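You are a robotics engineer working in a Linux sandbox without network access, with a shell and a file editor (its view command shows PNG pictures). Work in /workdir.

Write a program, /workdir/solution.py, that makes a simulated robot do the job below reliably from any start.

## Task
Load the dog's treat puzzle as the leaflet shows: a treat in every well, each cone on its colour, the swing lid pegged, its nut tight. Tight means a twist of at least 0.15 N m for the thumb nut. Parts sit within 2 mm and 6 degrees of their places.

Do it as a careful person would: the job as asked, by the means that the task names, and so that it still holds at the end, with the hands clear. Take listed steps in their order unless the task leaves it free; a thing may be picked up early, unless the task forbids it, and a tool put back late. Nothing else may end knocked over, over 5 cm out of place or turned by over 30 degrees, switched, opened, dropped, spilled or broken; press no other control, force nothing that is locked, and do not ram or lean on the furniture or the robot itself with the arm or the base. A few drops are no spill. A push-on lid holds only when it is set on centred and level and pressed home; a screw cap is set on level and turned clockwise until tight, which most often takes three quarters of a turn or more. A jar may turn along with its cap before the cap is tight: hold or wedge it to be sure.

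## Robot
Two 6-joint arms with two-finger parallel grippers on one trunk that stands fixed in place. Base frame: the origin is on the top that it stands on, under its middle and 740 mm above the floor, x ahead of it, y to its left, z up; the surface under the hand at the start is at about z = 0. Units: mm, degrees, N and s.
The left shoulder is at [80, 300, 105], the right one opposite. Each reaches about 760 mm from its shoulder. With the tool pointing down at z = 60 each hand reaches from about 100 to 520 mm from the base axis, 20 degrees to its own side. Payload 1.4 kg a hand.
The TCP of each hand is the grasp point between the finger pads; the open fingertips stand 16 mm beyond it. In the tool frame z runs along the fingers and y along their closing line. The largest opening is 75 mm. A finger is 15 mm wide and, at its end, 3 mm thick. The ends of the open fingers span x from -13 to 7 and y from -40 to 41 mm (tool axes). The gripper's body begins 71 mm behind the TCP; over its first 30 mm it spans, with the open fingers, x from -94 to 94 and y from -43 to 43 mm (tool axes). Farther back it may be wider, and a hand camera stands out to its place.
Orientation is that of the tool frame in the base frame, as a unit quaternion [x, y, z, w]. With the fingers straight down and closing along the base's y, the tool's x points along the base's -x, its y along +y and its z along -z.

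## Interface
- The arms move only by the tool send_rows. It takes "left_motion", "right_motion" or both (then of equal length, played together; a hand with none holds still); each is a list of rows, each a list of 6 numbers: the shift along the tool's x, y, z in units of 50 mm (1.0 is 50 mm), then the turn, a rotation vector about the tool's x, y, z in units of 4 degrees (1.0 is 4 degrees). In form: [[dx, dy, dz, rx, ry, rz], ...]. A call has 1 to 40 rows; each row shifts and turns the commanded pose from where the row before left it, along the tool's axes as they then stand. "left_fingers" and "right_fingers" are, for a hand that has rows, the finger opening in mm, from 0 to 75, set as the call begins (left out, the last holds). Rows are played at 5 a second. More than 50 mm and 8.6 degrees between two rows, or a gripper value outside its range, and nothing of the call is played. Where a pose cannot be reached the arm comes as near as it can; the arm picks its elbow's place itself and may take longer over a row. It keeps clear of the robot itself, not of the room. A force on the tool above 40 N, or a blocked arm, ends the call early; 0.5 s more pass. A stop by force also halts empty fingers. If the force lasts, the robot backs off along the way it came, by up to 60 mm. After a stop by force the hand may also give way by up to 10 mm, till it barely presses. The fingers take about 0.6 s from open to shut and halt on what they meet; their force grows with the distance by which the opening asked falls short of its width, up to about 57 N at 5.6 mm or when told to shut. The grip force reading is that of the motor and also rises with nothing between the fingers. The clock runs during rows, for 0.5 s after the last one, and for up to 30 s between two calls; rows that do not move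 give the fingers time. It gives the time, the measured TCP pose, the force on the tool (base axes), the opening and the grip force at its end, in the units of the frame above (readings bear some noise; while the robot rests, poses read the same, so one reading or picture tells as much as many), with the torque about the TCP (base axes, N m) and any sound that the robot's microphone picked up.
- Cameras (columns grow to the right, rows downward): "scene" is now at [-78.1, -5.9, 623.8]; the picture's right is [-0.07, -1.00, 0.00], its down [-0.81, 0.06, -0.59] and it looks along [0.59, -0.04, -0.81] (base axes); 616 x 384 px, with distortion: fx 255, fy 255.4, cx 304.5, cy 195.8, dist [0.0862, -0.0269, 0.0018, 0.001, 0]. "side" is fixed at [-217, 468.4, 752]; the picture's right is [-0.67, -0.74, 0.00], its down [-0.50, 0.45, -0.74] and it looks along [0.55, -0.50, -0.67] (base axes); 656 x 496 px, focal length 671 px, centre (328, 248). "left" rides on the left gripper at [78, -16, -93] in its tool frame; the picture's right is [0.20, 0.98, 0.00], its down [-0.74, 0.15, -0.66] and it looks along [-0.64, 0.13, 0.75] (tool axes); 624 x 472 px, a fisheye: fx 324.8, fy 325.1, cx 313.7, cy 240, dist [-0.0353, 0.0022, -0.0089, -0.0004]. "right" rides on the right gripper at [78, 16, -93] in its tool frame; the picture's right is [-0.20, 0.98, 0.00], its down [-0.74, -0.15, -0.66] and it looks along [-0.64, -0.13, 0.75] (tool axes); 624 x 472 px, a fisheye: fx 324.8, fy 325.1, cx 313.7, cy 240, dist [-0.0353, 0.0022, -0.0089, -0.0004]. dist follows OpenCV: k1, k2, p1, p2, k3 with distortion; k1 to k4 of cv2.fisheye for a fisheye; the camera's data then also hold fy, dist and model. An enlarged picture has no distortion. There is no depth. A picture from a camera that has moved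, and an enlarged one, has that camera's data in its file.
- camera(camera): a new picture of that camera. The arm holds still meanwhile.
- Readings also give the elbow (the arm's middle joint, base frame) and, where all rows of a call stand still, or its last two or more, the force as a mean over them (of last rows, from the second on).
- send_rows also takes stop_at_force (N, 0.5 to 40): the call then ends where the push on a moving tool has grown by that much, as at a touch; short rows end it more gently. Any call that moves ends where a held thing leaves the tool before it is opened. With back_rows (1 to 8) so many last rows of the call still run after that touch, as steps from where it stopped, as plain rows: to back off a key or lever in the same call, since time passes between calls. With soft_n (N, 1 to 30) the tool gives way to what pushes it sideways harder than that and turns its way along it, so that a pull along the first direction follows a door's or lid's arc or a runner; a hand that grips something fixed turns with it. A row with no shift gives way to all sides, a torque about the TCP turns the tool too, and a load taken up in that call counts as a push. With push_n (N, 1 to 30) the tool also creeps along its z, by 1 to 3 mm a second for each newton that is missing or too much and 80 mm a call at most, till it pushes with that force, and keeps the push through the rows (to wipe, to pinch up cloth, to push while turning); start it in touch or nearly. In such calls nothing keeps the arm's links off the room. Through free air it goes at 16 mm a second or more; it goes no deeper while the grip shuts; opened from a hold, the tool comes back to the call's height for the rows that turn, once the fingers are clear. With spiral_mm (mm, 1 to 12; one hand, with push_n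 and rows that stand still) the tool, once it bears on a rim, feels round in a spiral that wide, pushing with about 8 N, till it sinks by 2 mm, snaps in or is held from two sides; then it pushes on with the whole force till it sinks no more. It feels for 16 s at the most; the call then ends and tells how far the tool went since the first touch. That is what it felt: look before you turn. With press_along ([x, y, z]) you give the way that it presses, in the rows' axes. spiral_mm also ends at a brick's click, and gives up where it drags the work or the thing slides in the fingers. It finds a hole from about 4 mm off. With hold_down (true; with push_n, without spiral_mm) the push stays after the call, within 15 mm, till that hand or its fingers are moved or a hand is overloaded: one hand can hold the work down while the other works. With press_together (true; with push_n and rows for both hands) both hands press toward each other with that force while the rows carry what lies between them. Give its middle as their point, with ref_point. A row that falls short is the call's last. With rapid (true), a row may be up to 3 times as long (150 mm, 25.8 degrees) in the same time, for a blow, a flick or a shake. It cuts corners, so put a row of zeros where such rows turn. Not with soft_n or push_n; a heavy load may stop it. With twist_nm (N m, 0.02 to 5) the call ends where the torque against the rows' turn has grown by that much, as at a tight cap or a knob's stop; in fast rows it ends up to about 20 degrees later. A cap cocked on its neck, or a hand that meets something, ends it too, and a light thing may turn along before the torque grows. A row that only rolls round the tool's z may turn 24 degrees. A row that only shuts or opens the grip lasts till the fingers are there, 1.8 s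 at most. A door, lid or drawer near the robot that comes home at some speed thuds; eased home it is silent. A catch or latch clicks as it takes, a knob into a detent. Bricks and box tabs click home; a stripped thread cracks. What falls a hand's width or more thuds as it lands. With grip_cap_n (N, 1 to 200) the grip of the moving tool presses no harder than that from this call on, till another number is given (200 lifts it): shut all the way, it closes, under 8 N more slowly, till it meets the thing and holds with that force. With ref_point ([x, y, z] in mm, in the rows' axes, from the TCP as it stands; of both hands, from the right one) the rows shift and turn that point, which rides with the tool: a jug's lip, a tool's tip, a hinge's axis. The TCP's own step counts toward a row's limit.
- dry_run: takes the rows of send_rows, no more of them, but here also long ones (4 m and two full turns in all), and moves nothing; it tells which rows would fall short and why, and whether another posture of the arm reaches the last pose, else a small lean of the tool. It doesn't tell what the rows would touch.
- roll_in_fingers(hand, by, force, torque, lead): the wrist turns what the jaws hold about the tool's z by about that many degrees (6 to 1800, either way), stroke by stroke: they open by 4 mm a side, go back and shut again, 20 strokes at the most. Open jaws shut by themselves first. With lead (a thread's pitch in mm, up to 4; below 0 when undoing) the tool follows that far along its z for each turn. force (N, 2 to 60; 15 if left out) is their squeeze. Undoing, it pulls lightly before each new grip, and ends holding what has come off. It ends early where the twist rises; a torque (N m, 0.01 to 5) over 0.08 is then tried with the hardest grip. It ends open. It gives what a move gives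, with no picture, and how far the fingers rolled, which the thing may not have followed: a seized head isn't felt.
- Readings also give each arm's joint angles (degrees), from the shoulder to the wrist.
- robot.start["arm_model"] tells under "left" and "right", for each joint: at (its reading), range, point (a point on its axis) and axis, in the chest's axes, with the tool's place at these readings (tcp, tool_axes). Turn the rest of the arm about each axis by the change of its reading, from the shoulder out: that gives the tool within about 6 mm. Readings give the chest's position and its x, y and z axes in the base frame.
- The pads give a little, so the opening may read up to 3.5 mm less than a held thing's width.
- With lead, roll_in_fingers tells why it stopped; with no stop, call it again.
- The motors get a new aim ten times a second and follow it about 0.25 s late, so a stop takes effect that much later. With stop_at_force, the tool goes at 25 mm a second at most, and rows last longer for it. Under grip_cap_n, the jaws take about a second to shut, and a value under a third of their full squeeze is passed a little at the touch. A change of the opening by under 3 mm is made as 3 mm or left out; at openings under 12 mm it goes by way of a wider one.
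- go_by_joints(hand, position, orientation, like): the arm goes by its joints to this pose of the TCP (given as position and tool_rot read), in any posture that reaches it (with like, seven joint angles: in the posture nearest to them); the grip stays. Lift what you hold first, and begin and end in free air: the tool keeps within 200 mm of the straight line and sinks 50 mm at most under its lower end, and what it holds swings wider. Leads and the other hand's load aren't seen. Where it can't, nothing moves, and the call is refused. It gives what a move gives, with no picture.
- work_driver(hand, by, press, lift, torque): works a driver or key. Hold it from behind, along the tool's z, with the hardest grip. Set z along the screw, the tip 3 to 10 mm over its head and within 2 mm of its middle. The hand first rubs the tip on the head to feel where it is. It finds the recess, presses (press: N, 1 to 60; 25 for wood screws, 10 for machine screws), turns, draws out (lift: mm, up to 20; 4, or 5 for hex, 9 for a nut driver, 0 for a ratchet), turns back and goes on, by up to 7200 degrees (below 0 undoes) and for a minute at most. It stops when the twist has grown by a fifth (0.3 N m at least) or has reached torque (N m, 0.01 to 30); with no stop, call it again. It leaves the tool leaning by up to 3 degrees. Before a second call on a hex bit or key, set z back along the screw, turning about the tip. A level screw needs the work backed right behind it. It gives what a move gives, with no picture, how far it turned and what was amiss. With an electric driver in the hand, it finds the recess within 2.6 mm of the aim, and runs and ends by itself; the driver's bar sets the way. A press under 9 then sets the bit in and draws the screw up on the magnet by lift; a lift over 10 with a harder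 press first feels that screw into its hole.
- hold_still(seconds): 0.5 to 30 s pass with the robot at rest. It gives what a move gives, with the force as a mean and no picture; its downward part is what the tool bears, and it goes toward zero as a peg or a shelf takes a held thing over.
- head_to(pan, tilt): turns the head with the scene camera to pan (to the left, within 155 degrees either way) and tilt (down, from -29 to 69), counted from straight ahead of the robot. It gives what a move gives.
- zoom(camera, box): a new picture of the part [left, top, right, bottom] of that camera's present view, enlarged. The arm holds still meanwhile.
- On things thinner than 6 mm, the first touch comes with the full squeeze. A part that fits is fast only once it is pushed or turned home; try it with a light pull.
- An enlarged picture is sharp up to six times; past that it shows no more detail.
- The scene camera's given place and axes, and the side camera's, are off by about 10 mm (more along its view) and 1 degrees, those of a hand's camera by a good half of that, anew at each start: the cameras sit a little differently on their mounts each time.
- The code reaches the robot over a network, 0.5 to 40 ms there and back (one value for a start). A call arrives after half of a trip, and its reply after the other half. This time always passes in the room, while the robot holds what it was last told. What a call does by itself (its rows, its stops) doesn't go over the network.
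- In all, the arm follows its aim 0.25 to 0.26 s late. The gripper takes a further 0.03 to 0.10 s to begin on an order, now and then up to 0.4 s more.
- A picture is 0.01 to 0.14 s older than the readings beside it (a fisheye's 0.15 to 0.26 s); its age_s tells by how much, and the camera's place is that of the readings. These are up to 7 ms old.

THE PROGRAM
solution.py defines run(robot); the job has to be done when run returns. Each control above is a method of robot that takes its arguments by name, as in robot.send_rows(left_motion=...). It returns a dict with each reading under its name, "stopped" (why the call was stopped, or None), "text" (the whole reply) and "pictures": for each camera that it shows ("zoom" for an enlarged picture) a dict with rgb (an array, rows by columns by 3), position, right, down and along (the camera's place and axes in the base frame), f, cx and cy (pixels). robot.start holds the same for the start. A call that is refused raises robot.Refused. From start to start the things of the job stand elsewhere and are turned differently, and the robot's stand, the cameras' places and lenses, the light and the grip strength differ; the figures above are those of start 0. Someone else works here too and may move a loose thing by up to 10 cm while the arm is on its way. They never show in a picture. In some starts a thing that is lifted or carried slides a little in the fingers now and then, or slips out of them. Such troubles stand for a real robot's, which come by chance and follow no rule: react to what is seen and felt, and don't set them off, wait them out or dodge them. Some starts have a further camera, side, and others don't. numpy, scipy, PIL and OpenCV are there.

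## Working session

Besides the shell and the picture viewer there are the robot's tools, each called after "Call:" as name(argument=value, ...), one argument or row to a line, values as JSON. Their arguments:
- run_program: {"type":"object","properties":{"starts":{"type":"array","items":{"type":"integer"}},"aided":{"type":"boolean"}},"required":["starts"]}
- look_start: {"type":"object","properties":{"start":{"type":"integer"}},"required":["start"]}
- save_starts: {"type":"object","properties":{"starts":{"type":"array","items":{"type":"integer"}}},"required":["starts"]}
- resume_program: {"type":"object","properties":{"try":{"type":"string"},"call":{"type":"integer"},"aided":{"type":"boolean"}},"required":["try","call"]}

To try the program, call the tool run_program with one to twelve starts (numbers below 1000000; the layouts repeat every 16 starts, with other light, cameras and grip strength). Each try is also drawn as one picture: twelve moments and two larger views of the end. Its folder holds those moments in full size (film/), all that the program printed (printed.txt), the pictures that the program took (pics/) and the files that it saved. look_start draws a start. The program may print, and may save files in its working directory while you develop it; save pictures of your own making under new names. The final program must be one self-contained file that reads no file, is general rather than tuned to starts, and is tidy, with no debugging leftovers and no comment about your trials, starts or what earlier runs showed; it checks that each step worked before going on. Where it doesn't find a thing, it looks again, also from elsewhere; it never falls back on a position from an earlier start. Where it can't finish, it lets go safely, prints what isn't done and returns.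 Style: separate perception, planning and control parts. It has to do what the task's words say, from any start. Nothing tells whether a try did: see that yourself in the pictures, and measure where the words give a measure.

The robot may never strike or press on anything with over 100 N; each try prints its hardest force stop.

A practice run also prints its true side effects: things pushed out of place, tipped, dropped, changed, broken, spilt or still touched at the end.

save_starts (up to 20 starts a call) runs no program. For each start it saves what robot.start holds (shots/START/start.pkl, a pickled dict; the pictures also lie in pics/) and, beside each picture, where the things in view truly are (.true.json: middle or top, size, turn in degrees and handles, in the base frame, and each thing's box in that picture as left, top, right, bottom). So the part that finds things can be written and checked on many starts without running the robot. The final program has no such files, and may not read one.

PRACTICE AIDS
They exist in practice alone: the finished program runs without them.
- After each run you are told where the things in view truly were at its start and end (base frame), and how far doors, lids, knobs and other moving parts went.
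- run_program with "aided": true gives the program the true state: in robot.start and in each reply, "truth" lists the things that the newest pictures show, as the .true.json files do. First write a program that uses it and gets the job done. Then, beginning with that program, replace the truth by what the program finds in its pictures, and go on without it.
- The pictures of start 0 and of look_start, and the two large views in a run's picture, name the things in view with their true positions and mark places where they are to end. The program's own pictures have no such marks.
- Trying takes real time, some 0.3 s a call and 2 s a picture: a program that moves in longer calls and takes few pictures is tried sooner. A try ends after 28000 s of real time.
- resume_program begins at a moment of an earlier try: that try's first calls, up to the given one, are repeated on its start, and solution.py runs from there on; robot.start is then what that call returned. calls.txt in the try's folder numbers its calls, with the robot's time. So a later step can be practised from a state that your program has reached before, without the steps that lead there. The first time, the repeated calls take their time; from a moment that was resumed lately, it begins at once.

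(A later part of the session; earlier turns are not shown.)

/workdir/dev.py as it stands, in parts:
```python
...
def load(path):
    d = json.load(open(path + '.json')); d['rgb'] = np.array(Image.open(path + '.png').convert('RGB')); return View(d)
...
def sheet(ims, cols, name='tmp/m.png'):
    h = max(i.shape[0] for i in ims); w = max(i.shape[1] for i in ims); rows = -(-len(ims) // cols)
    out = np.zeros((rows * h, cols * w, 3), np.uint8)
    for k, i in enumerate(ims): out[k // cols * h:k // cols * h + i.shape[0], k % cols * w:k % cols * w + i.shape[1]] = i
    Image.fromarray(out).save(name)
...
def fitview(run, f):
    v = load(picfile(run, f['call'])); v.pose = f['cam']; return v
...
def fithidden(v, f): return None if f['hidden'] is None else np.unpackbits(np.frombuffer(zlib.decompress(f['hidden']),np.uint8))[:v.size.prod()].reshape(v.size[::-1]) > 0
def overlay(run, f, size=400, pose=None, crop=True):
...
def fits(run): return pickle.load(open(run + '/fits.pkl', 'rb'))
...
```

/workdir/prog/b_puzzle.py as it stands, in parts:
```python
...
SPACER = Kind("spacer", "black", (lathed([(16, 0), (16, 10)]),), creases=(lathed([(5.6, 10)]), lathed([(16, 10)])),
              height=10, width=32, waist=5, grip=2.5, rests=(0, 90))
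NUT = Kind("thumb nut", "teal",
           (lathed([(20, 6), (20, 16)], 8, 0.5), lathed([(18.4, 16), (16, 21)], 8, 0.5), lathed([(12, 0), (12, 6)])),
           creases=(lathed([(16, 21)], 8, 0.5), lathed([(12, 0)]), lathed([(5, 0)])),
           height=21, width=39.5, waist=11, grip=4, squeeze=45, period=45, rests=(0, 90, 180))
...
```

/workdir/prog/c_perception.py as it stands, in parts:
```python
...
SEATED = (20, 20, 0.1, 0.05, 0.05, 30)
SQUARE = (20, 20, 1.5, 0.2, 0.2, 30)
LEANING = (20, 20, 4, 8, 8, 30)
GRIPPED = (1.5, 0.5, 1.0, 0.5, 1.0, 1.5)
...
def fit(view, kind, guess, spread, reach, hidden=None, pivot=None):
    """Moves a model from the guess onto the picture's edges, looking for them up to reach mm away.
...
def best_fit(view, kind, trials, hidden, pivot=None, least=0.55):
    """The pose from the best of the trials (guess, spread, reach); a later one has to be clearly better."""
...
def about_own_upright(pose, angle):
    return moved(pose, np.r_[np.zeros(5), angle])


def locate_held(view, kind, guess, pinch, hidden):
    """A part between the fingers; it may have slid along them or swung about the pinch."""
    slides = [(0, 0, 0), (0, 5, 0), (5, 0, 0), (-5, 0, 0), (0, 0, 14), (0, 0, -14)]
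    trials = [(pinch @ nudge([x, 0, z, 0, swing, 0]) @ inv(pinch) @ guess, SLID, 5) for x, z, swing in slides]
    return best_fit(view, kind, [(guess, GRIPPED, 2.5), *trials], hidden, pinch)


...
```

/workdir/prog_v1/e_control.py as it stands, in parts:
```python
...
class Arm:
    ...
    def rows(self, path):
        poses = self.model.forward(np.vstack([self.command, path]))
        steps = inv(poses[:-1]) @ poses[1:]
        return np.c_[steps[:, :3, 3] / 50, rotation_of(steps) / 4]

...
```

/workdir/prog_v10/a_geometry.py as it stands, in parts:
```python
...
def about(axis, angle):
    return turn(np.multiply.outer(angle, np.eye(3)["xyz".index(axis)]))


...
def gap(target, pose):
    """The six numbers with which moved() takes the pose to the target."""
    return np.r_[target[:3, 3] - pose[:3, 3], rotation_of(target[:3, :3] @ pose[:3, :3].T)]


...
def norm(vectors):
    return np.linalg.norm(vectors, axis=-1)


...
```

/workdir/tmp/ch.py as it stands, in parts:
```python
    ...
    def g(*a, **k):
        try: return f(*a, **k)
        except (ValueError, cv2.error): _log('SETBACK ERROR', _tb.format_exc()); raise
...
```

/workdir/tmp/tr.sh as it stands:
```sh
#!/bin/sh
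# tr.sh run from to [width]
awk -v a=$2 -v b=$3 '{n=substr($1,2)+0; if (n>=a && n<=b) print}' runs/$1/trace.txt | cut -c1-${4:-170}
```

```bash
cd /workdir; sed -i 's/lathed(\[(5, 0)\]))/lathed([(5.45, 0)]))/' prog/b_puzzle.py; grep -n "5.45" prog/b_puzzle.py
cat > tmp/t82.py <<'EOF'
exec(open('dev.py').read())
K=SPACER if sys.argv[1]=='s' else NUT
OLD=replace(K,creases=()); rows=[]; NEW=K
runs=sorted(p[:-9] for p in glob.glob('runs/0[3-6]*/fits.pkl'))
def rest(v,k,guesses,h):
    trials=[(g,s,k.width/4) for s in (SQUARE,LEANING) for g in guesses]
    return best_fit(v,k,trials,h,least=.6)
for run in runs[::-1][:70]:
    try: F=[f for f in fits(run) if f['kind']==K.name]
    except Exception as e: continue
    for c in sorted({f['call'] for f in F}):
        G=[f for f in F if f['call']==c]; f=G[0]
        try: v=fitview(run,f)
        except Exception: continue
        h=fithidden(v,f); mode={GRIPPED:'held',SEATED:'placed',SQUARE:'rest'}.get(tuple(f['spread']))
        if mode is None or (h is not None and h.shape!=v.image.shape[:2]): continue
        out=[]
        for k in (OLD,K):
            if mode=='held': p=locate_held(v,k,f['guess'],f['pivot'],h)
            elif mode=='placed': p=best_fit(v,k,[(f['guess']@about('z',a),SEATED,5) for a in ((0,15,-15) if K is NUT else [0])],h)
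            else:
                gs=[g['guess'] for g in G if tuple(g['spread'])==SQUARE]
                if K is NUT: gs=[about_own_upright(g,a) for g in gs[::3] for a in (0,15,-15)]
                p=rest(v,k,gs,h)
            out.append((p,0 if p is None else fit(v,k,p,(.01,)*6,0.5,h).share))
        (a,sa),(b,sb)=out
        d=np.full(2,np.nan) if a is None or b is None else np.r_[norm((a-b)[:3,3]+5*(a-b)[:3,2]),np.degrees(np.arccos(min(1,abs(a[:3,2]@b[:3,2]))))]
        rows.append((run,c,mode,sa,sb,*d,a,b,f))
pickle.dump(rows,open('tmp/r82_%s.pkl'%sys.argv[1],'wb'))
EOF
cat > tmp/t83.py <<'EOF'
exec(open('dev.py').read())
R=pickle.load(open('tmp/r82_%s.pkl'%sys.argv[1],'rb'))
for m in ('held','rest','placed'):
    A=np.array([r[3:7] for r in R if r[2]==m]); print(m,len(A),'none old/new',(A[:,0]==0).sum(),(A[:,1]==0).sum())
    print('  pct',*[np.nanpercentile(A[:,i],[0,5,25,50,75,95,100]) for i in range(4)],sep='\n   ')
bad=[r for r in R if r[4]<0.66 or not r[5]<1.5 or r[6]>3]
for r in bad[:40]: print(r[0][5:],r[1],r[2],np.array(r[3:7]))
ims=[]
for r in bad[:12]:
    for p in r[7:9]: ims.append(overlay(r[0],r[9],300,pose=r[9]['guess'] if p is None else p))
if ims: sheet(ims,6)
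EOF
export PYTHONPATH=.:$PYTHONPATH OMP_NUM_THREADS=1; time (python3 tmp/t82.py s & python3 tmp/t82.py n; wait); python3 tmp/t83.py s; cp tmp/m.png tmp/m_s.png; python3 tmp/t83.py n
```

```text
76:           creases=(lathed([(16, 21)], 8, 0.5), lathed([(12, 0)]), lathed([(5.45, 0)])),
held 147 none old/new 0 0
  pct
   [0.74 0.83 0.89 0.91 0.95 0.99 1.  ]
   [0.83 0.87 0.91 0.93 0.95 0.97 0.99]
   [0.   0.02 0.06 0.08 0.12 0.31 0.44]
   [0.03 0.11 0.19 0.26 0.35 0.87 3.36]
rest 86 none old/new 0 0
  pct
   [0.85 0.88 0.93 0.95 0.97 0.97 0.99]
   [0.87 0.89 0.92 0.94 0.96 0.98 0.98]
   [0.   0.01 0.01 0.02 0.03 0.06 0.09]
   [0.01 0.01 0.02 0.04 0.05 0.07 0.09]
placed 43 none old/new 0 0
  pct
   [0.78 0.8  0.81 0.83 0.84 0.86 0.87]
   [0.81 0.81 0.82 0.84 0.85 0.87 0.88]
   [0.   0.   0.01 0.01 0.02 0.03 0.04]
   [0.   0.   0.   0.   0.   0.01 0.03]
056_start97 440 held [0.78 0.83 0.44 3.36]
held 155 none old/new 0 0
  pct
   [0.59 0.79 0.87 0.92 0.95 0.99 1.  ]
   [0.56 0.78 0.88 0.91 0.94 0.99 1.  ]
   [0.01 0.02 0.05 0.08 0.13 1.41 8.62]
   [0.04 0.09 0.22 0.33 0.62 3.07 8.64]
rest 95 none old/new 4 4
  pct
   [0.   0.81 0.93 0.96 0.99 1.   1.  ]
   [0.   0.86 0.92 0.95 0.98 1.   1.  ]
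   [0.   0.   0.01 0.02 0.04 0.75 1.34]
   [0.02 0.04 0.06 0.09 0.13 3.96 4.18]
placed 86 none old/new 0 0
  pct
   [0.59 0.81 0.88 0.91 0.95 0.97 1.  ]
   [0.65 0.83 0.88 0.9  0.94 0.97 0.99]
   [0.01 0.01 0.02 0.02 0.03 0.06 0.09]
   [0.   0.   0.   0.01 0.01 0.01 0.04]
056_start152 436 rest [0.89 0.88 0.56 4.13]
056_start152 443 rest [0.91 0.94 0.35 4.17]
056_start112 474 held [0.78 0.76 1.25 3.84]
046_start120 415 rest [0.95 0.97 1.34 3.93]
046_start120 420 rest [0.98 0.97 0.34 4.18]
045_start86 467 held [0.59 0.61 1.81 2.74]
045_start36 465 rest [ 0.  0. nan nan]
045_start29 455 rest [ 0.  0. nan nan]
045_start29 512 rest [ 0.  0. nan nan]
045_start29 569 rest [ 0.  0. nan nan]
045_start29 720 placed [0.62 0.65 0.06 0.01]
045_start104 403 rest [0.9  0.93 1.21 3.9 ]
045_start104 408 rest [0.93 0.96 0.93 3.93]
044_start70 494 held [0.62 0.57 1.78 8.64]
044_start70 498 held [0.7  0.56 5.86 8.62]
044_start70 503 held [0.72 0.85 8.62 6.87]
036_start88 432 rest [0.96 0.98 1.05 4.  ]
036_start88 437 rest [0.98 0.92 0.47 4.1 ]
036_start77 450 held [0.83 0.84 4.52 4.92]
036_start77 454 held [0.81 0.84 4.47 4.96]
036_start77 457 held [0.85 0.87 4.47 5.23]
036_start77 463 held [0.83 0.86 4.43 5.29]
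real	1m57.456s
user	2m45.186s
sys	0m0.511s
```

View /workdir/tmp/m.png

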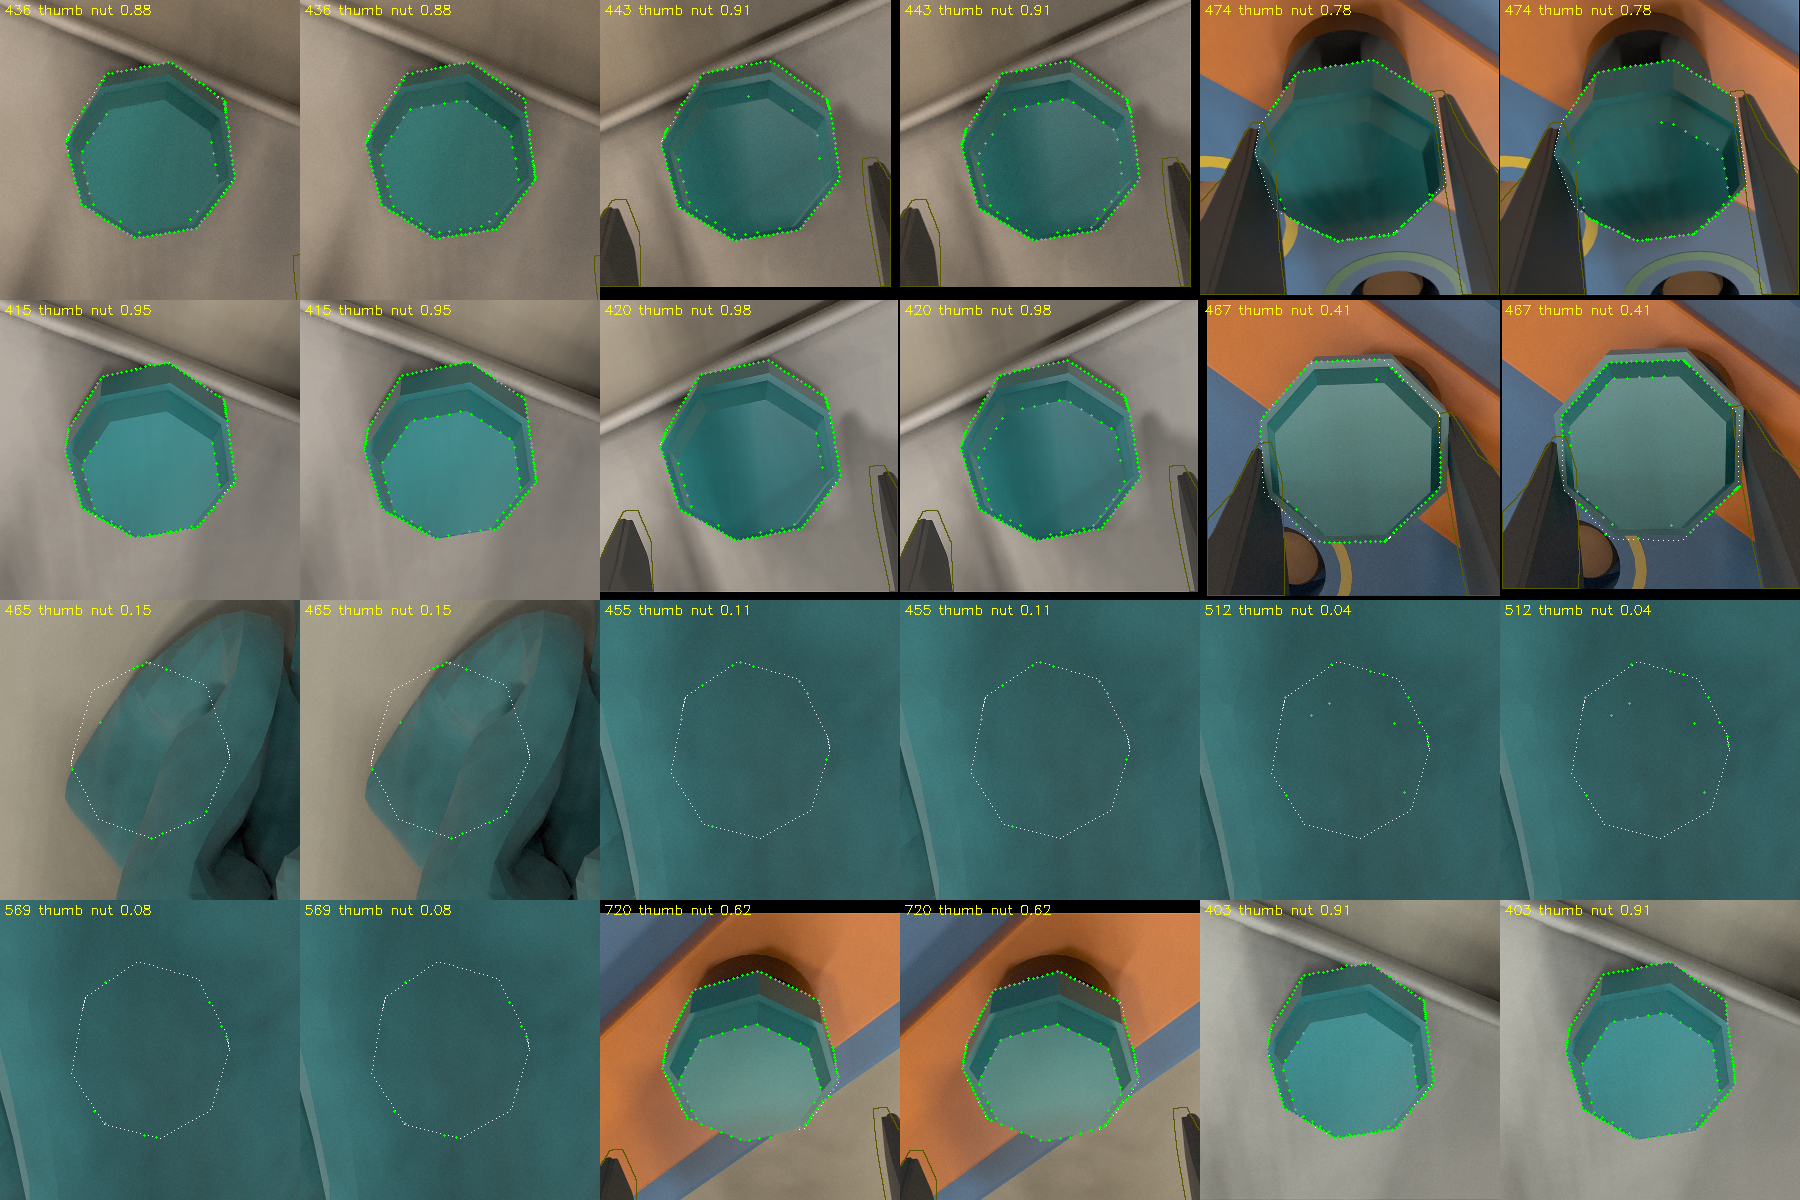

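```bash
cd /workdir; cat > tmp/t84.py <<'EOF'
exec(open('dev.py').read())
R=pickle.load(open('tmp/r82_n.pkl','rb'))
bad=[r for r in R if r[2]=='held' and (r[4]<0.66 or not r[5]<1.5 or r[6]>4)]
ims=[]
for r in bad[:9]:
    print(r[0],r[1],r[3:7], *[np.round(gap(p,r[9]['guess']),1) for p in r[7:9]])
    for p in r[7:9]: ims.append(overlay(r[0],r[9],300,pose=p))
sheet(ims,6)
EOF
PYTHONPATH=.:$PYTHONPATH python3 tmp/t84.py; sh tmp/tr.sh 062_start157 405 470 170
```

```text
runs/045_start86 467 (np.float64(0.5912621359223301), np.float64(0.6114285714285714), np.float64(1.8074347204925019), np.float64(2.74439460811482)) [ 0.6  3.   0.3 15.9  5.4 -5.7] [-0.7  3.4 -0.8 13.1  5.4 -6.8]
runs/044_start70 494 (np.float64(0.6247422680412371), np.float64(0.5723076923076923), np.float64(1.7780281771363227), np.float64(8.635079516271636)) [ 1.1 -1.   2.3 -0.4 -4.2 -6.2] [ 0.2  0.7  1.   7.4 -0.4 -6. ]
runs/044_start70 498 (np.float64(0.6970000000000002), np.float64(0.5560606060606061), np.float64(5.863819071711217), np.float64(8.618344974529489)) [-0.6  2.2 -7.3  1.1 -0.8 -1.3] [-1.   1.9 -1.5  8.8  3.1 -1.2]
runs/044_start70 503 (np.float64(0.7217821782178216), np.float64(0.8480916030534352), np.float64(8.62075561184001), np.float64(6.872284910385523)) [-0.  -0.1 -0.1  0.2  0.2 -0.5] [ 1.4 -1.8  8.2  6.9 -1.3 -0.7]
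runs/036_start77 450 (np.float64(0.8273684210526315), np.float64(0.838095238095238), np.float64(4.524412043681925), np.float64(4.920537927075043)) [ 0.4 -0.8 -4.5 -3.1 -4.3  0.3] [ 0.1  0.  -0.1 -0.9  0.1 -0.1]
runs/036_start77 454 (np.float64(0.8147368421052633), np.float64(0.8416), np.float64(4.468234841724298), np.float64(4.959968339521884)) [ 0.  -0.1  0.1  0.1 -0.2  0.1] [ 0.   0.4  4.6  2.   4.4 -0.3]
runs/036_start77 457 (np.float64(0.8526315789473684), np.float64(0.8706349206349207), np.float64(4.467996366617065), np.float64(5.233791548888928)) [ 0.   0.1  0.   0.2 -0.3  0.2] [-0.   0.6  4.5  1.9  4.7 -0.2]
runs/036_start77 463 (np.float64(0.8284210526315788), np.float64(0.8634920634920634), np.float64(4.4323080642480885), np.float64(5.287829080199128)) [-0.   0.2  0.   0.  -0.  -0.2] [-0.1  0.7  4.4  1.9  4.9 -0.6]awk: fatal: cannot open file `runs/062_start157/trace.txt' for reading: No such file or directory
```

View /workdir/tmp/m.png

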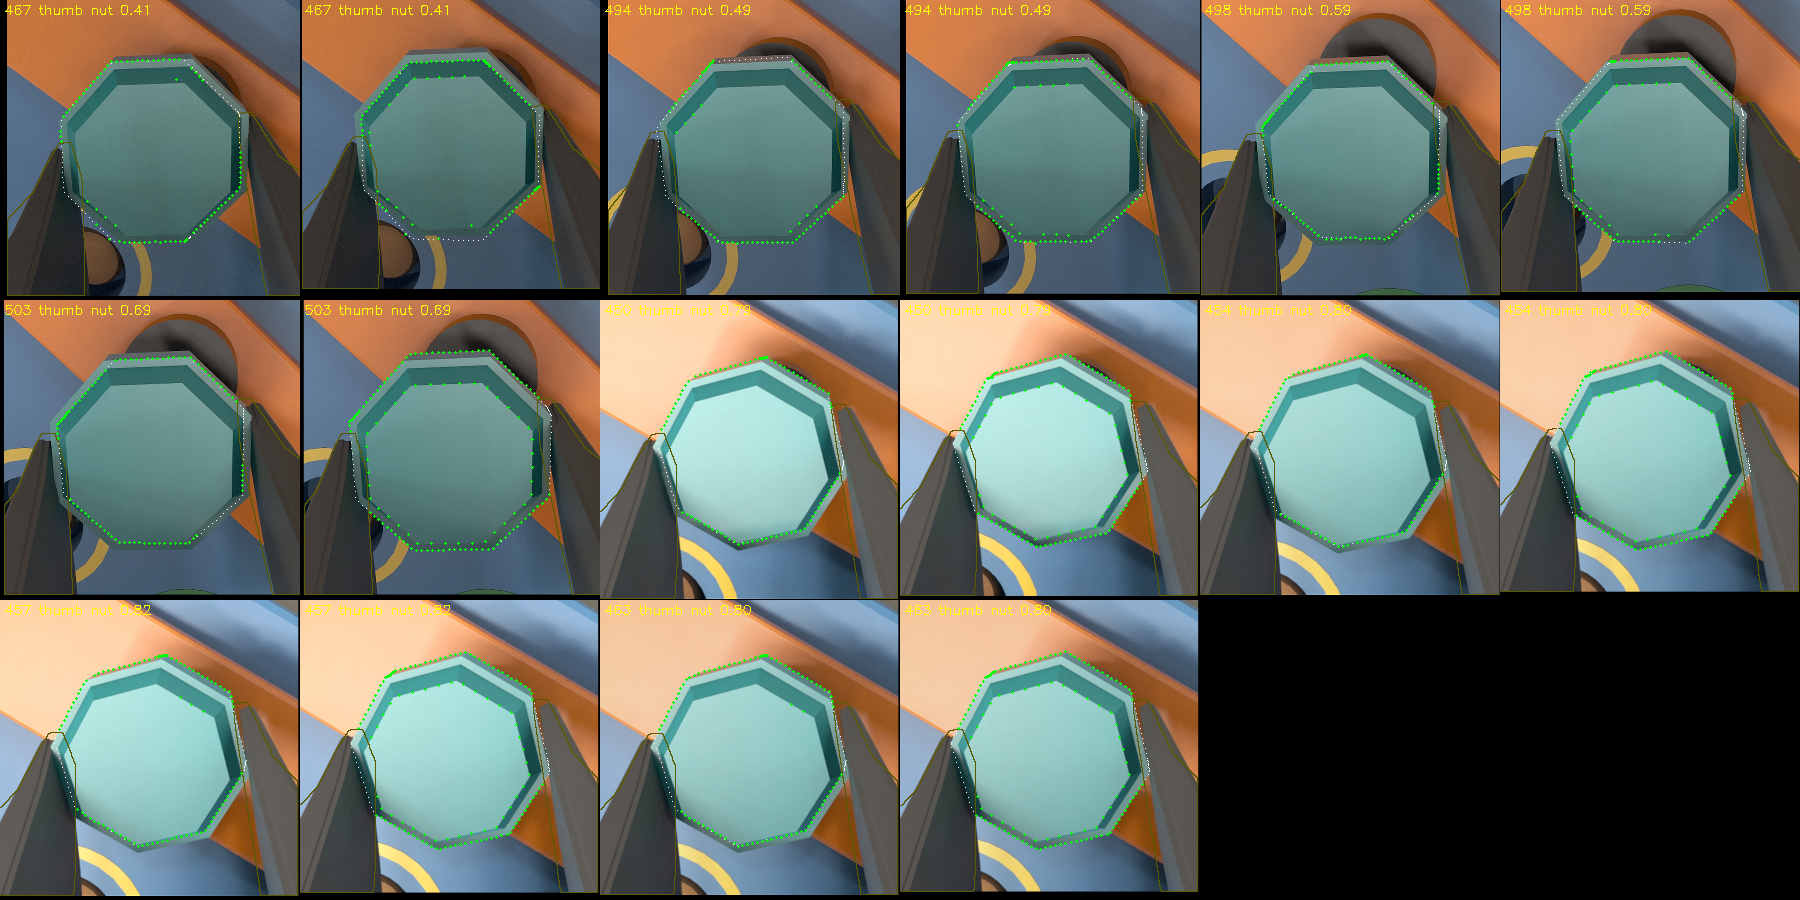

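```bash
cd /workdir; cat prog/d_planning.py
```

```text
# ======================================================================================================================
# Planning
# ======================================================================================================================

DOWN = about("y", 180.0)
FINGERTIP = 16.0        # beyond the TCP
BITE, NIBBLE = 6.0, -3.0    # by which the fingertips reach past a part's axis: as a rule, and at the least
WIDEST = 75.0           # opening of the fingers
JAW_PLAY = 5.0          # on each side of a part that is to be taken
SLANT = 12.0            # by which the fingers may tip a part as they shut
TRAVEL_HEIGHT = 92.0    # of the lowest point of the hand and its load
JOINT_MARGIN = 8.0      # kept from a joint's stops
JOINT_ERRORS = 2.5, 7.5     # of a joint's reading: as much as that margin covers, and as large as it may be
STRAIGHT_ELBOW = 20.0   # below this angle the arm is all but stretched out
NEAR_FOOT = 130.0       # within this radius of its foot, an arm's camera doesn't see what lies under the raised hand
SIGHTINGS = 7           # looks at the board that calibrate an arm
NUT_PLAY = 7.0          # on each side of the nut while the hand turns back
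STROKE_STEP = 5         # between the poses of a stroke
RELAY_COST = 2.0        # of setting a part down on its way
TILTS = np.arange(-180, 180, 5)
# Points of the left hand, each with the distance that the robot keeps between it and the axis of its own shoulder
HAND_BULK = np.array([[77, -19, -109, 54], [-7, 46, -60, 54], [-7, -46, -60, 54],
                      [-49, 21, -86, 80], [-49, -21, -86, 80]])
# Sections of a finger: the distance from its tip, its back and front along the tool's x, and its thickness
FINGER = ((0, -4.5, 4.5, 2.5), (8, -8, 6, 4), (20, -14, 7, 7), (28, -21, 8.5, 11.5), (36, -27, 10, 16),
          (55, -36, 14, 27), (87, -45, 20, 30))


class Kinematics:
    """One arm: a swivel, three pitch joints, a wrist yaw and a roll, with the errors that calibration has found."""

    def __init__(self, start, side):
        model, chest = start["arm_model"][side], np.array(start["chest position"])
        real = [i for i, axis in enumerate(model["axis"]) if any(axis)]
        self.zero = np.array(model["at"])[real]
        self.stops = np.array(model["range"])[real]
        self.stops[2, 0] = STRAIGHT_ELBOW
        self.limits = self._limits(np.full((6, 2), JOINT_ERRORS[1]))
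        self.points = np.array(model["point"])[real] + chest
        self.axes = unit(np.array(model["axis"])[real])
        self.tool = pose_of(model["tool_axes"], model["tcp"] + chest)
        self.base = self.points[0] * [1, 1, 0]
        self.outward = np.sign(self.base[1])
        square = np.r_[0, self.zero[1:4], 90, 0]
        square[3] += rotation_of(DOWN @ inv(self.forward(square)))[1]
        links = self._links(square)
        self.points = np.array([apply(link, point) for link, point in zip(links, self.points)])
        self.axes = np.array([link[:3, :3] @ axis for link, axis in zip(links, self.axes)])
        self.tool, self.zero = links[-1] @ self.tool, square
        self.offsets, self.stand, self.camera_slip = np.zeros(6), np.eye(4), np.eye(4)

    def _limits(self, errors):
        """The joints' stops as they read, if they lie nearer by these errors."""
        return self.stops + np.maximum(errors - JOINT_ERRORS[0], 0) * [1, -1]

    def _links(self, joints):
        links, pose = [], np.eye(4)
        for point, axis, angle in zip(self.points, self.axes, np.moveaxis(joints - self.zero, -1, 0)):
            pose = pose @ shift(point) @ turn(np.multiply.outer(angle, axis)) @ shift(-point)
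            links.append(pose)
        return links

    def forward(self, joints):
        """The tool's pose as the robot reads it."""
        return self._links(joints)[-1] @ self.tool

    def inverse(self, poses):
        """Elbow-up joint angles for poses as the robot reads them; out of reach, the elbow is past its limit."""
        wrist = np.r_[self.points[5, :2], self.points[4, 2]]
        motion = poses.reshape(-1, 4, 4) @ inv(self.tool)
        at = apply(motion, wrist[None])[:, 0] - self.base
        swivel = np.degrees(np.arctan2(at[:, 1], at[:, 0]))
        pitch, yaw, roll = Rotation.from_matrix((about("z", -swivel) @ motion)[:, :3, :3]).as_euler("YXZ", True).T
        shoulder, elbow, knuckle, centre = (np.vstack([self.points[1:4], wrist]) - self.base) @ [1, 0, -1j]
        upper, fore = elbow - shoulder, knuckle - elbow
        span = norm(at[:, :2]) - 1j * at[:, 2] - (centre - knuckle) * np.exp(1j * np.radians(pitch)) - shoulder
        bend = np.arccos(np.clip((abs(span) ** 2 - abs(upper) ** 2 - abs(fore) ** 2) / (2 * abs(upper * fore)), -1, 1))
        bend -= np.angle(fore / upper)
        lift = np.angle(span / (upper + fore * np.exp(1j * bend)))
        lift, bend = np.degrees(lift), np.degrees(bend)
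        turns = np.stack([swivel, lift, bend, pitch - lift - bend, yaw, roll], 1)
        return (self.zero + turns * np.sign(self.axes.sum(1))).reshape(poses.shape[:-2] + (6,))

    def pose(self, joints):
        """Where the tool truly is."""
        return self.stand @ self.forward(joints + self.offsets)

    def joints(self, poses):
        return self.inverse(inv(self.stand) @ poses) - self.offsets

    def camera(self, joints, reported):
        return self.pose(joints) @ inv(self.forward(joints)) @ reported @ self.camera_slip

    def margin(self, joints):
        return np.minimum(joints - self.limits[:, 0], self.limits[:, 1] - joints).min(-1) - JOINT_MARGIN

    def body_room(self, joints):
        """The room between the hand and the arm's own shoulder and upper arm."""
        links = self._links(joints)
        bulk = apply(links[-1] @ self.tool, HAND_BULK[:, :3] * [1, self.outward, 1])
        shoulder = distance_to(apply(inv(links[0]), bulk), self.base + [33, 0, 0], self.base + [35, 0, 124])
        upper_arm = distance_to(apply(inv(links[1]), bulk), self.points[1], self.points[2]) - 8
        return (np.minimum(shoulder, upper_arm) - HAND_BULK[:, 3]).min(-1)

    def trespass(self, points):
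        """From 0 to 1, how much the other arm or the head's mast is in the way to each point."""
        flat = points * [1, 1, 0]
        other_arm, mast = norm(flat - self.base * [1, -1, 1]), distance_to(0 * UP, self.base, flat)
        return np.maximum(ramp(other_arm, 190, 110), ramp(mast, 90, 70))

    def radius(self, point):
        return apart(point, self.base)

    def bearing(self, poses):
        offset = poses[..., :3, 3] - self.base
        return np.degrees(np.arctan2(offset[..., 1], offset[..., 0]))

    def polar(self, bearing, radius, z, heading=0.0, tilt=0.0):
        """Tool poses around the arm's foot; a positive tilt points the fingers away from it."""
        return (shift(self.base + UP * z) @ about("z", bearing) @ shift(radius, 0, 0)
                @ about("z", heading) @ about("y", -tilt) @ DOWN)

    def calibrate(self, sightings, tip_rays):
        """Fits the errors to (joints, reported camera, board in the camera's frame) and to the rays of the fingertips.

        Returns the board's pose and the misfit, which is about 1 when all is well."""
        joints, reported, boards = (np.array(column) for column in zip(*sightings))
        first = levelled(reported[0] @ boards[0])
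        mount = inv(self.forward(joints[0])) @ reported[0]
        noise = np.outer(norm(boards[:, :3, 3]) / 200, [0.4, 0.4, 0.4, 0.12, 0.12, 0.12])

        def adopt(x):
            self.offsets, self.camera_slip = x[:6], nudge(x[6:12])
            self.stand = shift(self.base + UP * x[12]) @ turn([x[13], x[14], 0]) @ shift(-self.base)
            return first @ nudge([x[15], x[16], 0, 0, 0, x[17]])

        def misses(x):
            error = inv(adopt(x)) @ self.camera(joints, reported) @ boards
            tips = [[4 + x[18], side * (39.3 + x[19]), FINGERTIP] for side in (-1, 1)]
            off_rays = np.cross(apply(inv(mount @ self.camera_slip), tips), tip_rays)
            return np.r_[(np.c_[error[:, :3, 3], rotation_of(error)] / noise).ravel(), off_rays.ravel() / 0.2]

        x, left = solve(misses, [2] * 6 + [5, 5, 9] + [0.7] * 3 + [4, 1, 1, 50, 50, 10, 0.5, 0.4])
        self.limits = self._limits(np.outer(x[:6], [-1, 1]))
        return adopt(x), np.sqrt(np.mean(left ** 2))


# ---------------------------------------------------------------------------------------------------------- obstacles

def finger(side, opening):
    """Corners of one finger in the tool's frame."""
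    return np.array([[x, side * (opening / 2 + y), FINGERTIP - up] for up, back, front, thick in FINGER
                     for x, share in ((back, 1), ((back + front) / 2, 0.9), (front, 0.5)) for y in (0, share * thick)])


def jaws(opening):
    """Both fingers, and the gap between their backs, which is too narrow to straddle anything."""
    backs = [[back, 0, FINGERTIP - up] for up, back, _, _ in FINGER if up > 30]
    return np.vstack([finger(-1, opening), finger(1, opening), backs])


def hand_points(opening):
    plate = [[x, y, -71] for x in (-94, -47, 0) for y in (-43, 0, 43)]
    camera = [[x, y, z] for x, z in ((50, -85), (94, -80), (94, -115)) for y in (-30, 0, 30)]
    wrist = [[x, y, z] for x, y in ((-90, 0), (-44, 42), (-44, -42)) for z in (-130, -200)]
    return np.vstack([jaws(opening), plate, camera, wrist])


def block(pose, size, top, corner=0.0):
    """An upright prism with a rounded rectangle as its footprint."""
    return [*pose[:2, 3], np.radians(yaw_of(pose)), size[0] / 2 - corner, size[1] / 2 - corner, corner, top]


def post(point, radius, top):
    return block(shift(point), (2 * radius, 2 * radius), top, radius)


def block_around(thing):
    points = thing.points
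    (x, y), size, yaw = cv2.minAreaRect(np.float32(points[:, :2]))
    corner = min(size) / 2 if lean_of(thing.pose) < 30 and thing.kind is not LID else 5
    return block(shift(x, y, 0) @ about("z", yaw), size, points[:, 2].max(), corner)


def clearance(points, blocks):
    """For each set of points, its least distance from the blocks; below 0 inside one."""
    least = np.full(points.shape[:-2], 50.0)
    for x, y, yaw, half_length, half_width, corner, top in blocks:
        local = (points[..., 0] - x + 1j * (points[..., 1] - y)) * np.exp(-1j * yaw)
        u, v = abs(local.real) - half_length, abs(local.imag) - half_width
        aside = np.hypot(np.maximum(u, 0), np.maximum(v, 0)) + np.minimum(np.maximum(u, v), 0) - corner
        least = np.minimum(least, np.maximum(aside, points[..., 2] - top).min(-1))
    return least


@dataclass
class Table:
    """What is known of the things on the table."""
    places: list
    feet: list = field(default_factory=list)        # of the arms
    board: np.ndarray = None
    leaflet: np.ndarray = None
    trays: list = field(default_factory=list)
    loose: list = field(default_factory=list)
    holders: list = field(default_factory=list)     # the sockets in which the pegs stood
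    letdowns: list = field(default_factory=list)    # (side, thing) where that arm could not take the thing
    snags: list = field(default_factory=list)       # tool poses on the way to which the fingers met something

    def level(self, point):
        """The height of what lies under a point."""
        lids = [thing.pose for thing in self.placed(self.board) if thing.kind is LID]
        surfaces = [*((lid, LID_SIZE, BOARD_TOP + LID.height) for lid in lids), (self.board, BOARD_SIZE, BOARD_TOP),
                    *((tray, TRAY_SIZE, TRAY_FLOOR) for tray in self.trays)]
        return next((z for pose, size, z in surfaces if in_rectangle(point, pose, size)), 0.0)

    def placed(self, board):
        return [Thing(place.kind, place.pose(board)) for place in self.places if place.filled]

    def cargo(self):
        """The solids that stand on the board, in its frame."""
        return [apply(thing.pose, solid) for thing in self.placed(np.eye(4)) if thing.kind is not TREAT
                for solid in thing.kind.body.solids]

    def thing_at(self, place):
        return next(iter(Thing(place.kind, place.pose(self.board)).kin(self.loose, 26)), None)

    def note(self, thing):
        """Adds a loose thing, unless it is printed on the leaflet, part of the robot, in its place or known better."""
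        printed = apply(inv(self.leaflet), thing.middle)
        if printed[0] > 0 and abs(printed[1]) < LEAFLET_WIDTH / 2 + 0.4 * printed[0]:
            return
        if not -60 < thing.middle[0] < 600 or abs(thing.middle[1]) > 700:
            return
        if min(apart(thing.middle, foot) for foot in [*self.feet, 0 * UP]) < 62:
            return
        if thing.kin(self.placed(self.board), 26):
            return
        known = thing.kin(self.loose, 18)
        if all(thing.doubt < other.doubt for other in known):
            self.loose = [other for other in self.loose if other not in known] + [thing]

    def remove(self, thing):
        """Notes that a thing has been taken. A peg that stood upright leaves its socket behind."""
        self.loose.remove(thing)
        self.letdowns = [(side, other) for side, other in self.letdowns if other is not thing]
        if thing.kind is PEG and lean_of(thing.pose) < 30:
            self.holders.append(thing.middle)

    def distrust(self, side, thing):
        """What counts against taking a thing: a poor likeness, and every attempt at it that has failed."""
        failures = [4 if who == side else 2 for who, other in self.letdowns if thing.kin([other], 20)]
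        return 2 * thing.doubt ** 2 * (1 + len(failures)) + sum(failures)

    def walls(self):
        """What the hand cannot pass over: the head's mast and the leaning leaflet."""
        leaflet = [block(self.leaflet @ shift(150 + 0.42 * z, 0, 0), (300, LEAFLET_WIDTH + 30), z + 30)
                   for z in range(0, 270, 30)]
        return [post([0, 0, 0], 28, 900), *leaflet]

    def blocks(self, without=None):
        """All that stands on the table."""
        out = [*self.walls(), post([0, 0, 0], 48, 60), *(post(holder, 12, 18) for holder in self.holders),
               block(self.board, BOARD_SIZE, BOARD_TOP, 24),
               post(apply(self.board, [*STUD, 0]), 5, BOARD_TOP + STUD_HEIGHT)]
        for foot in self.feet:
            out += [post(foot, 42, 150), block(shift(foot - [8, 0, 0]), (70, 205), 5)]
        length, width = TRAY_SIZE
        for tray in self.trays:
            out.append(block(tray, TRAY_SIZE, TRAY_FLOOR - 2))
            for side in (-1, 1):
                out.append(block(tray @ shift(side * (length / 2 - 2), 0, 0), (4, width), TRAY_RIM))
                out.append(block(tray @ shift(0, side * (width / 2 - 2), 0), (length, 4), TRAY_RIM))
        others = [thing for thing in self.loose if thing is not without and thing.doubt < 1.5]
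        return out + [block_around(thing) for thing in others + self.placed(self.board)]


# ------------------------------------------------------------------------------------------------------------- grasps

def headings(kind):
    return about("z", np.arange(0, 360, kind.period or 15))


def grasps(kind, bite=BITE, slant=0.0):
    """Tool poses in the part's frame, by tilt about the closing line and by heading."""
    tilt = np.radians(TILTS)
    height = kind.waist + (kind.grip - kind.waist) * np.cos(tilt) + 3 * np.sin(2 * abs(tilt))
    tips = np.c_[-bite * np.sin(tilt), 0 * tilt, height + kind.width / 4 * abs(np.radians(slant))]
    tilted = shift(tips) @ about("x", slant) @ about("y", TILTS) @ DOWN @ shift(0, 0, -FINGERTIP)
    return headings(kind)[None] @ tilted[:, None]


def rate(arm, tools, opening, blocks, rise):
    """A cost for each tool pose, from which the hand must also be able to rise straight; infinite if it won't do."""
    cost = np.full(tools.shape[:-2], np.inf)
    usable = (tools[..., 2, 2] < -0.3) & (abs(tools[..., 2, 1]) < 0.35)
    if not usable.any():
        return cost
    poses = tools[usable]
    joints = arm.joints(poses)
    margin = np.minimum(arm.margin(joints), arm.margin(arm.joints(shift(0, 0, rise) @ poses)))
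    points, fingers = apply(poses, hand_points(opening)), len(jaws(opening))
    near = [b for b in blocks if norm(poses[0, :2, 3] - b[:2]) < 300 + sum(b[3:6])]
    room = np.minimum(clearance(points[:, :fingers], near), clearance(points[:, fingers:], near) - 5)
    body_room = arm.body_room(joints)
    tilt = np.degrees(np.arccos(np.clip(-poses[:, 2, 2], -1, 1)))
    too_low = (points[..., 2].min(1) < 0) | (points[:, fingers:, 2].min(1) < 8)
    awkward = (tilt / 14) ** 2 + 0.5 * ramp(margin, 8, 0) ** 2 + 0.3 * (joints[:, 5] / 100) ** 2
    near_things = 1.5 * ramp(room, 8, 0) ** 2 + 3 * np.maximum(1 - room, 0)
    near_robot = 25 * arm.trespass(poses[:, :3, 3]) + 6 * ramp(body_room, 22, 0) + 8 * ramp(body_room, 5, -5)
    barred = (margin < 0) | (room < -4) | (body_room < -5) | too_low
    cost[usable] = np.where(barred, np.inf, awkward + near_things + near_robot)
    return cost


def alike(tools, tool, within):
    """From 1 down to 0 at so many degrees, how alike each of the tool poses is turned to another one."""
    return ramp(np.linalg.norm(tools[..., :3, :3] - tool[:3, :3], axis=(-2, -1)), np.radians(within) * np.sqrt(2), 0)


def rate_taking(arm, kind, pose, blocks):
    return rate(arm, pose @ grasps(kind), kind.width + 2 * JAW_PLAY, blocks, 20)


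def ways_to_take(arm, table, thing):
    """Tool poses in the thing's frame and their costs. Near its foot the hand may reach less far, or slant away."""
    ways = list(product((BITE, NIBBLE), (0, -SLANT, SLANT))) if arm.radius(thing.middle) < NEAR_FOOT else [(BITE, 0)]
    tools = np.array([grasps(thing.kind, *way) for way in ways])
    cost = rate(arm, thing.pose @ tools, thing.kind.width + 2 * JAW_PLAY, table.blocks(thing), 20)
    cost += sum(8 * alike(thing.pose @ tools, snag, 50) for snag in table.snags
                if apart(snag[:3, 3], thing.middle) < 25)
    return tools, cost + np.array([0.4 * (BITE - bite) + 0.3 * abs(slant) for bite, slant in ways])[:, None, None]


def approach(thing, tool):
    """The pose, just clear of the thing, from which the fingers come in along their length."""
    return tool @ shift(0, 0, (thing.points[:, 2].max() + 10 - apply(tool, [0, 0, FINGERTIP])[2]) / tool[2, 2])


def rate_placing(arm, table, place, holds, without=None):
    """The same for tool poses in the part's frame at a place; it is good to have the rings in the camera's view."""
    tools = place.pose(table.board, place.release) @ holds
    cost = rate(arm, tools, place.kind.width + 6, table.blocks(without), place.entry - place.release + 8)
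    rings = apply(inv(tools), apply(table.board, [[*xy, 0] for xy in RINGS.values()]))
    return cost + 0.25 * ramp(rings[..., 0], 30, 70).sum(-1)


def rate_setting_down(arm, table, kind, hold, spots):
    """Tool poses by spot and heading with their costs. If the fingers stick out below the part, it drops a little."""
    tools = np.array(spots)[:, None] @ headings(kind) @ inv(hold)
    floors = np.array([table.level(spot[:3, 3]) for spot in spots])[:, None]
    drop = np.maximum(floors + 1 - apply(tools, hand_points(kind.width))[..., 2].min(-1), 0)
    tools[..., 2, 3] += drop
    cost = rate(arm, tools, kind.width + 2 * JAW_PLAY, table.blocks(), 22)
    return tools, cost + drop + 0.02 * np.arange(len(spots))[:, None]


def by_promise(tools, cost, count=40):
    """Indices of the usable tool poses, the cheapest first; each makes those like it less promising."""
    cost = cost.copy()
    while count and np.isfinite(cost.min()):
        best, count = np.unravel_index(cost.argmin(), cost.shape), count - 1
        yield best
        cost += 3 * alike(tools, tools[best], 28)
        cost[best] = np.inf


def free_spots(table, kind, without=None):
    """Poses on the table where a part can be set down with room around it, those within reach of both arms first."""
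    spots = []
    for lean in kind.rests:
        radius = max(kind.width, kind.height) / 2 + 18
        rim = np.vstack([lathed([(radius, 0), (radius / 2, 0)], 12) + [x, 0, TRAY_FLOOR + 2]
                         for x in (np.linspace(-88, 88, 5) if kind is LID else [0])])
        grid = np.array([shift(x, y, 0) @ about("z", yaw) for x in range(110, 440, 30) for y in range(-330, 331, 30)
                         for yaw in (range(0, 180, 30) if kind is LID else [0])])
        grid = grid[clearance(apply(grid, rim), table.blocks(without)) > 0]
        grid = grid[np.argsort(np.max([norm(grid[:, :3, 3] - foot) for foot in table.feet], 0))[:12 if lean else 36]]
        spots += [shift(0, 0, table.level(spot[:3, 3])) @ spot @ about("z", yaw) @ kind.resting(lean)
                  for spot in grid for yaw in (range(0, 360, 45) if lean == 90 else [0])]
    return spots


@dataclass
class Move:
    """One arm takes a thing at one tilt and brings it to its place, or to a spot from where it can be taken better."""
    cost: float
    side: str = None
    thing: Thing = None
    place: Place = None
    onward: np.ndarray = None     # by tilt, the cost of setting it down
    spot: np.ndarray = None


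def plan_relays(arms, table, side, thing, place, taking, placing):
    """The moves with which one arm sets a thing down on its way, costed with the best way on from there."""
    blocks = table.blocks(thing)
    for spot in free_spots(table, thing.kind, thing):
        if thing.kind is PEG and lean_of(spot) < 30:
            continue
        there = {other: rate_taking(arm, thing.kind, spot, blocks).min(1) for other, arm in arms.items()}
        onward = min((there[other] + placing[other]).min() for other in arms)
        yield Move((taking + there[side]).min() + RELAY_COST + onward, side, thing, place, there[side], spot)


def plan_move(arms, table, places):
    """The best next move toward filling one of the places; None if no arm can do one."""
    moves, relay, relay_bound = [Move(np.inf)], None, np.inf
    things = [thing for thing in table.loose if any(thing.kind is place.kind for place in places)]
    takings = {(side, thing): ways_to_take(arm, table, thing)[1].min((0, 2)) + table.distrust(side, thing)
               for side, arm in arms.items() for thing in things}
    astray = [table.thing_at(place) for place in places]
    for (place, itself), thing in product(zip(places, astray), things):
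        if thing.kind is place.kind and (thing is itself or itself is None and thing not in astray):
            placing = {side: rate_placing(arm, table, place, grasps(place.kind), thing).min(1)
                       for side, arm in arms.items()}
            for side in arms:
                taking = takings[side, thing]
                moves.append(Move((taking + placing[side]).min(), side, thing, place, placing[side]))
                bound = taking.min() + np.min(list(placing.values())) + RELAY_COST
                if bound < relay_bound:
                    relay, relay_bound = (side, thing, place, taking, placing), bound
    if relay_bound < min(move.cost for move in moves):
        moves += plan_relays(arms, table, *relay)
    best = min(moves, key=lambda move: move.cost)
    return best if np.isfinite(best.cost) else None


def plan_stroke(arm, table, place, grasp, any_heading=False):
    """Tool poses in the nut's frame that turn it clockwise as far as can be, from the grasp or the best heading."""
    ring = about("z", -np.arange(0, 360, STROKE_STEP)) @ grasp
    usable = np.isfinite(rate(arm, place.pose(table.board) @ ring, NUT.width + 2 * NUT_PLAY, table.blocks(), 15))
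    runs = np.cumprod([np.roll(usable, -first) for first in range(len(ring) if any_heading else 1)], 1).sum(1)
    return np.roll(ring, -runs.argmax(), 0)[:runs.max()]


def plan_tightening(arms, table, place):
    """The arm and the stroke with which the nut is best screwed down."""
    options = [(side, plan_stroke(arm, table, place, grasp, any_heading=True), abs(tilt))
               for side, arm in arms.items() for tilt, grasp in zip(TILTS, grasps(NUT)[:, 0]) if abs(tilt) <= 40]
    return max(options, key=lambda option: len(option[1]) * (1 - option[2] / 60))[:2]


# -------------------------------------------------------------------------------------------------------------- paths

def eased(arm, poses, points=None):
    """The poses tilted and pushed outward as far as the arm needs; with points, raised till those can travel."""
    each, room = np.arange(len(poses)), 3 if points is None else 16
    for _ in range(2):
        frames = about("z", arm.bearing(poses))
        options = turn(-np.arange(0, 50, 1.5)[:, None, None] * frames[:, :3, 1]) @ poses
        options[..., :3, 3] = poses[:, :3, 3]
        if points is not None:
            options[..., 2, 3] += np.maximum(TRAVEL_HEIGHT - apply(options, points)[..., 2].min(-1), 0)
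        poses = options[np.minimum(arm.margin(arm.joints(options)), -0.5).argmax(0), each]
        if arm.body_room(arm.joints(poses)).min() >= room:
            break
        options = shift(np.arange(0, 130, 4)[:, None, None] * frames[:, :3, 0]) @ poses
        poses = options[np.minimum(arm.body_room(arm.joints(options)), room).argmax(0), each]
    return poses


def plan_crossing(arm, first, last, points, walls):
    """Joint angles from one raised pose to another; the hand is drawn in on the way if a wall is in between."""
    best = None, -np.inf
    needed = min(10, *clearance(apply(np.array([first, last]), points), walls)) - 2
    for radius in (None, 280, 168):
        drawn_in = [arm.polar(arm.bearing(end), radius, 125.0) for end in (first, last)] if radius else []
        stations = arm.joints(np.array([first, *drawn_in, last]))
        joints = np.vstack([np.linspace(a, b, 2 + int(abs(b - a).max() / 5))[1:] for a, b in pairwise(stations)])
        poses = eased(arm, arm.pose(joints), points)
        spare = clearance(apply(poses, points), walls).min() - needed
        if spare > best[1]:
            best = arm.joints(poses), spare
        if spare >= 0:
            break
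    return best[0]


def plan_look(arm, point):
    """A tool pose from which the hand's camera looks steeply down on a point. Near the foot the wrist bends aside."""
    bearing = arm.bearing(shift(point))
    if arm.radius(point) < NEAR_FOOT:
        return arm.polar(np.clip(bearing, -105, 105), 160, 125.0, heading=-90.0 * arm.outward, tilt=-30.0)
    return arm.polar(bearing, max(200, arm.radius(point) + 10), 135.0, tilt=-8.0)


def plan_search(arm):
    """Tool poses from which the hand's camera sees all around the arm, and what its foot hides from the head."""
    around = [arm.polar(bearing * arm.outward, 230, 170.0, tilt=-12.0) for bearing in range(-60, 121, 45)]
    return around + [plan_look(arm, arm.polar(bearing * arm.outward, 90, 0.0)[:3, 3]) for bearing in (110, 60, 10)]


def plan_sightings(arm, lens, mount, table):
    """Tool poses, as unlike each other as can be, from which the hand's camera sees the whole board."""
    poses = np.array([arm.polar(arm.bearing(table.board) + aside, radius, z, heading, tilt)
                      for aside in (-18, 0, 18) for radius in (200, 260, 320, 380, 430) for z in (105.0, 145.0)
                      for heading in (-75, -40, 0, 40, 75) for tilt in (-10, -3, 4, 11, 18)])
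    joints = arm.joints(poses)
    poses = poses[(arm.margin(joints) > 0) & (arm.body_room(joints) > 20)
                  & (clearance(apply(poses, hand_points(WIDEST)), table.walls()) > 25)]
    wells = apply(table.board, [[*xy, 0] for xy in WELLS])
    shown = lens.inside(lens.pixels(apply(lens.pose @ inv(poses @ mount), wells)), 50).sum(1)
    slant = unit(apply(poses, mount[None, :3, 3])[:, 0] - table.board[:3, 3])[:, 2]
    quality = shown + 8 * np.minimum(slant, 0.7)
    poses = poses[quality >= min(quality.max() - 0.6, np.sort(quality)[-5 * SIGHTINGS:][0])]
    joints = arm.joints(poses) * [2, 1, 1, 1, 2, 0.5]
    chosen = [norm(joints - joints.mean(0)).argmin()]
    while len(chosen) < SIGHTINGS:
        chosen.append(norm(joints[:, None] - joints[chosen]).min(1).argmax())
    return poses[sorted(chosen, key=lambda i: joints[i, 5])]
```

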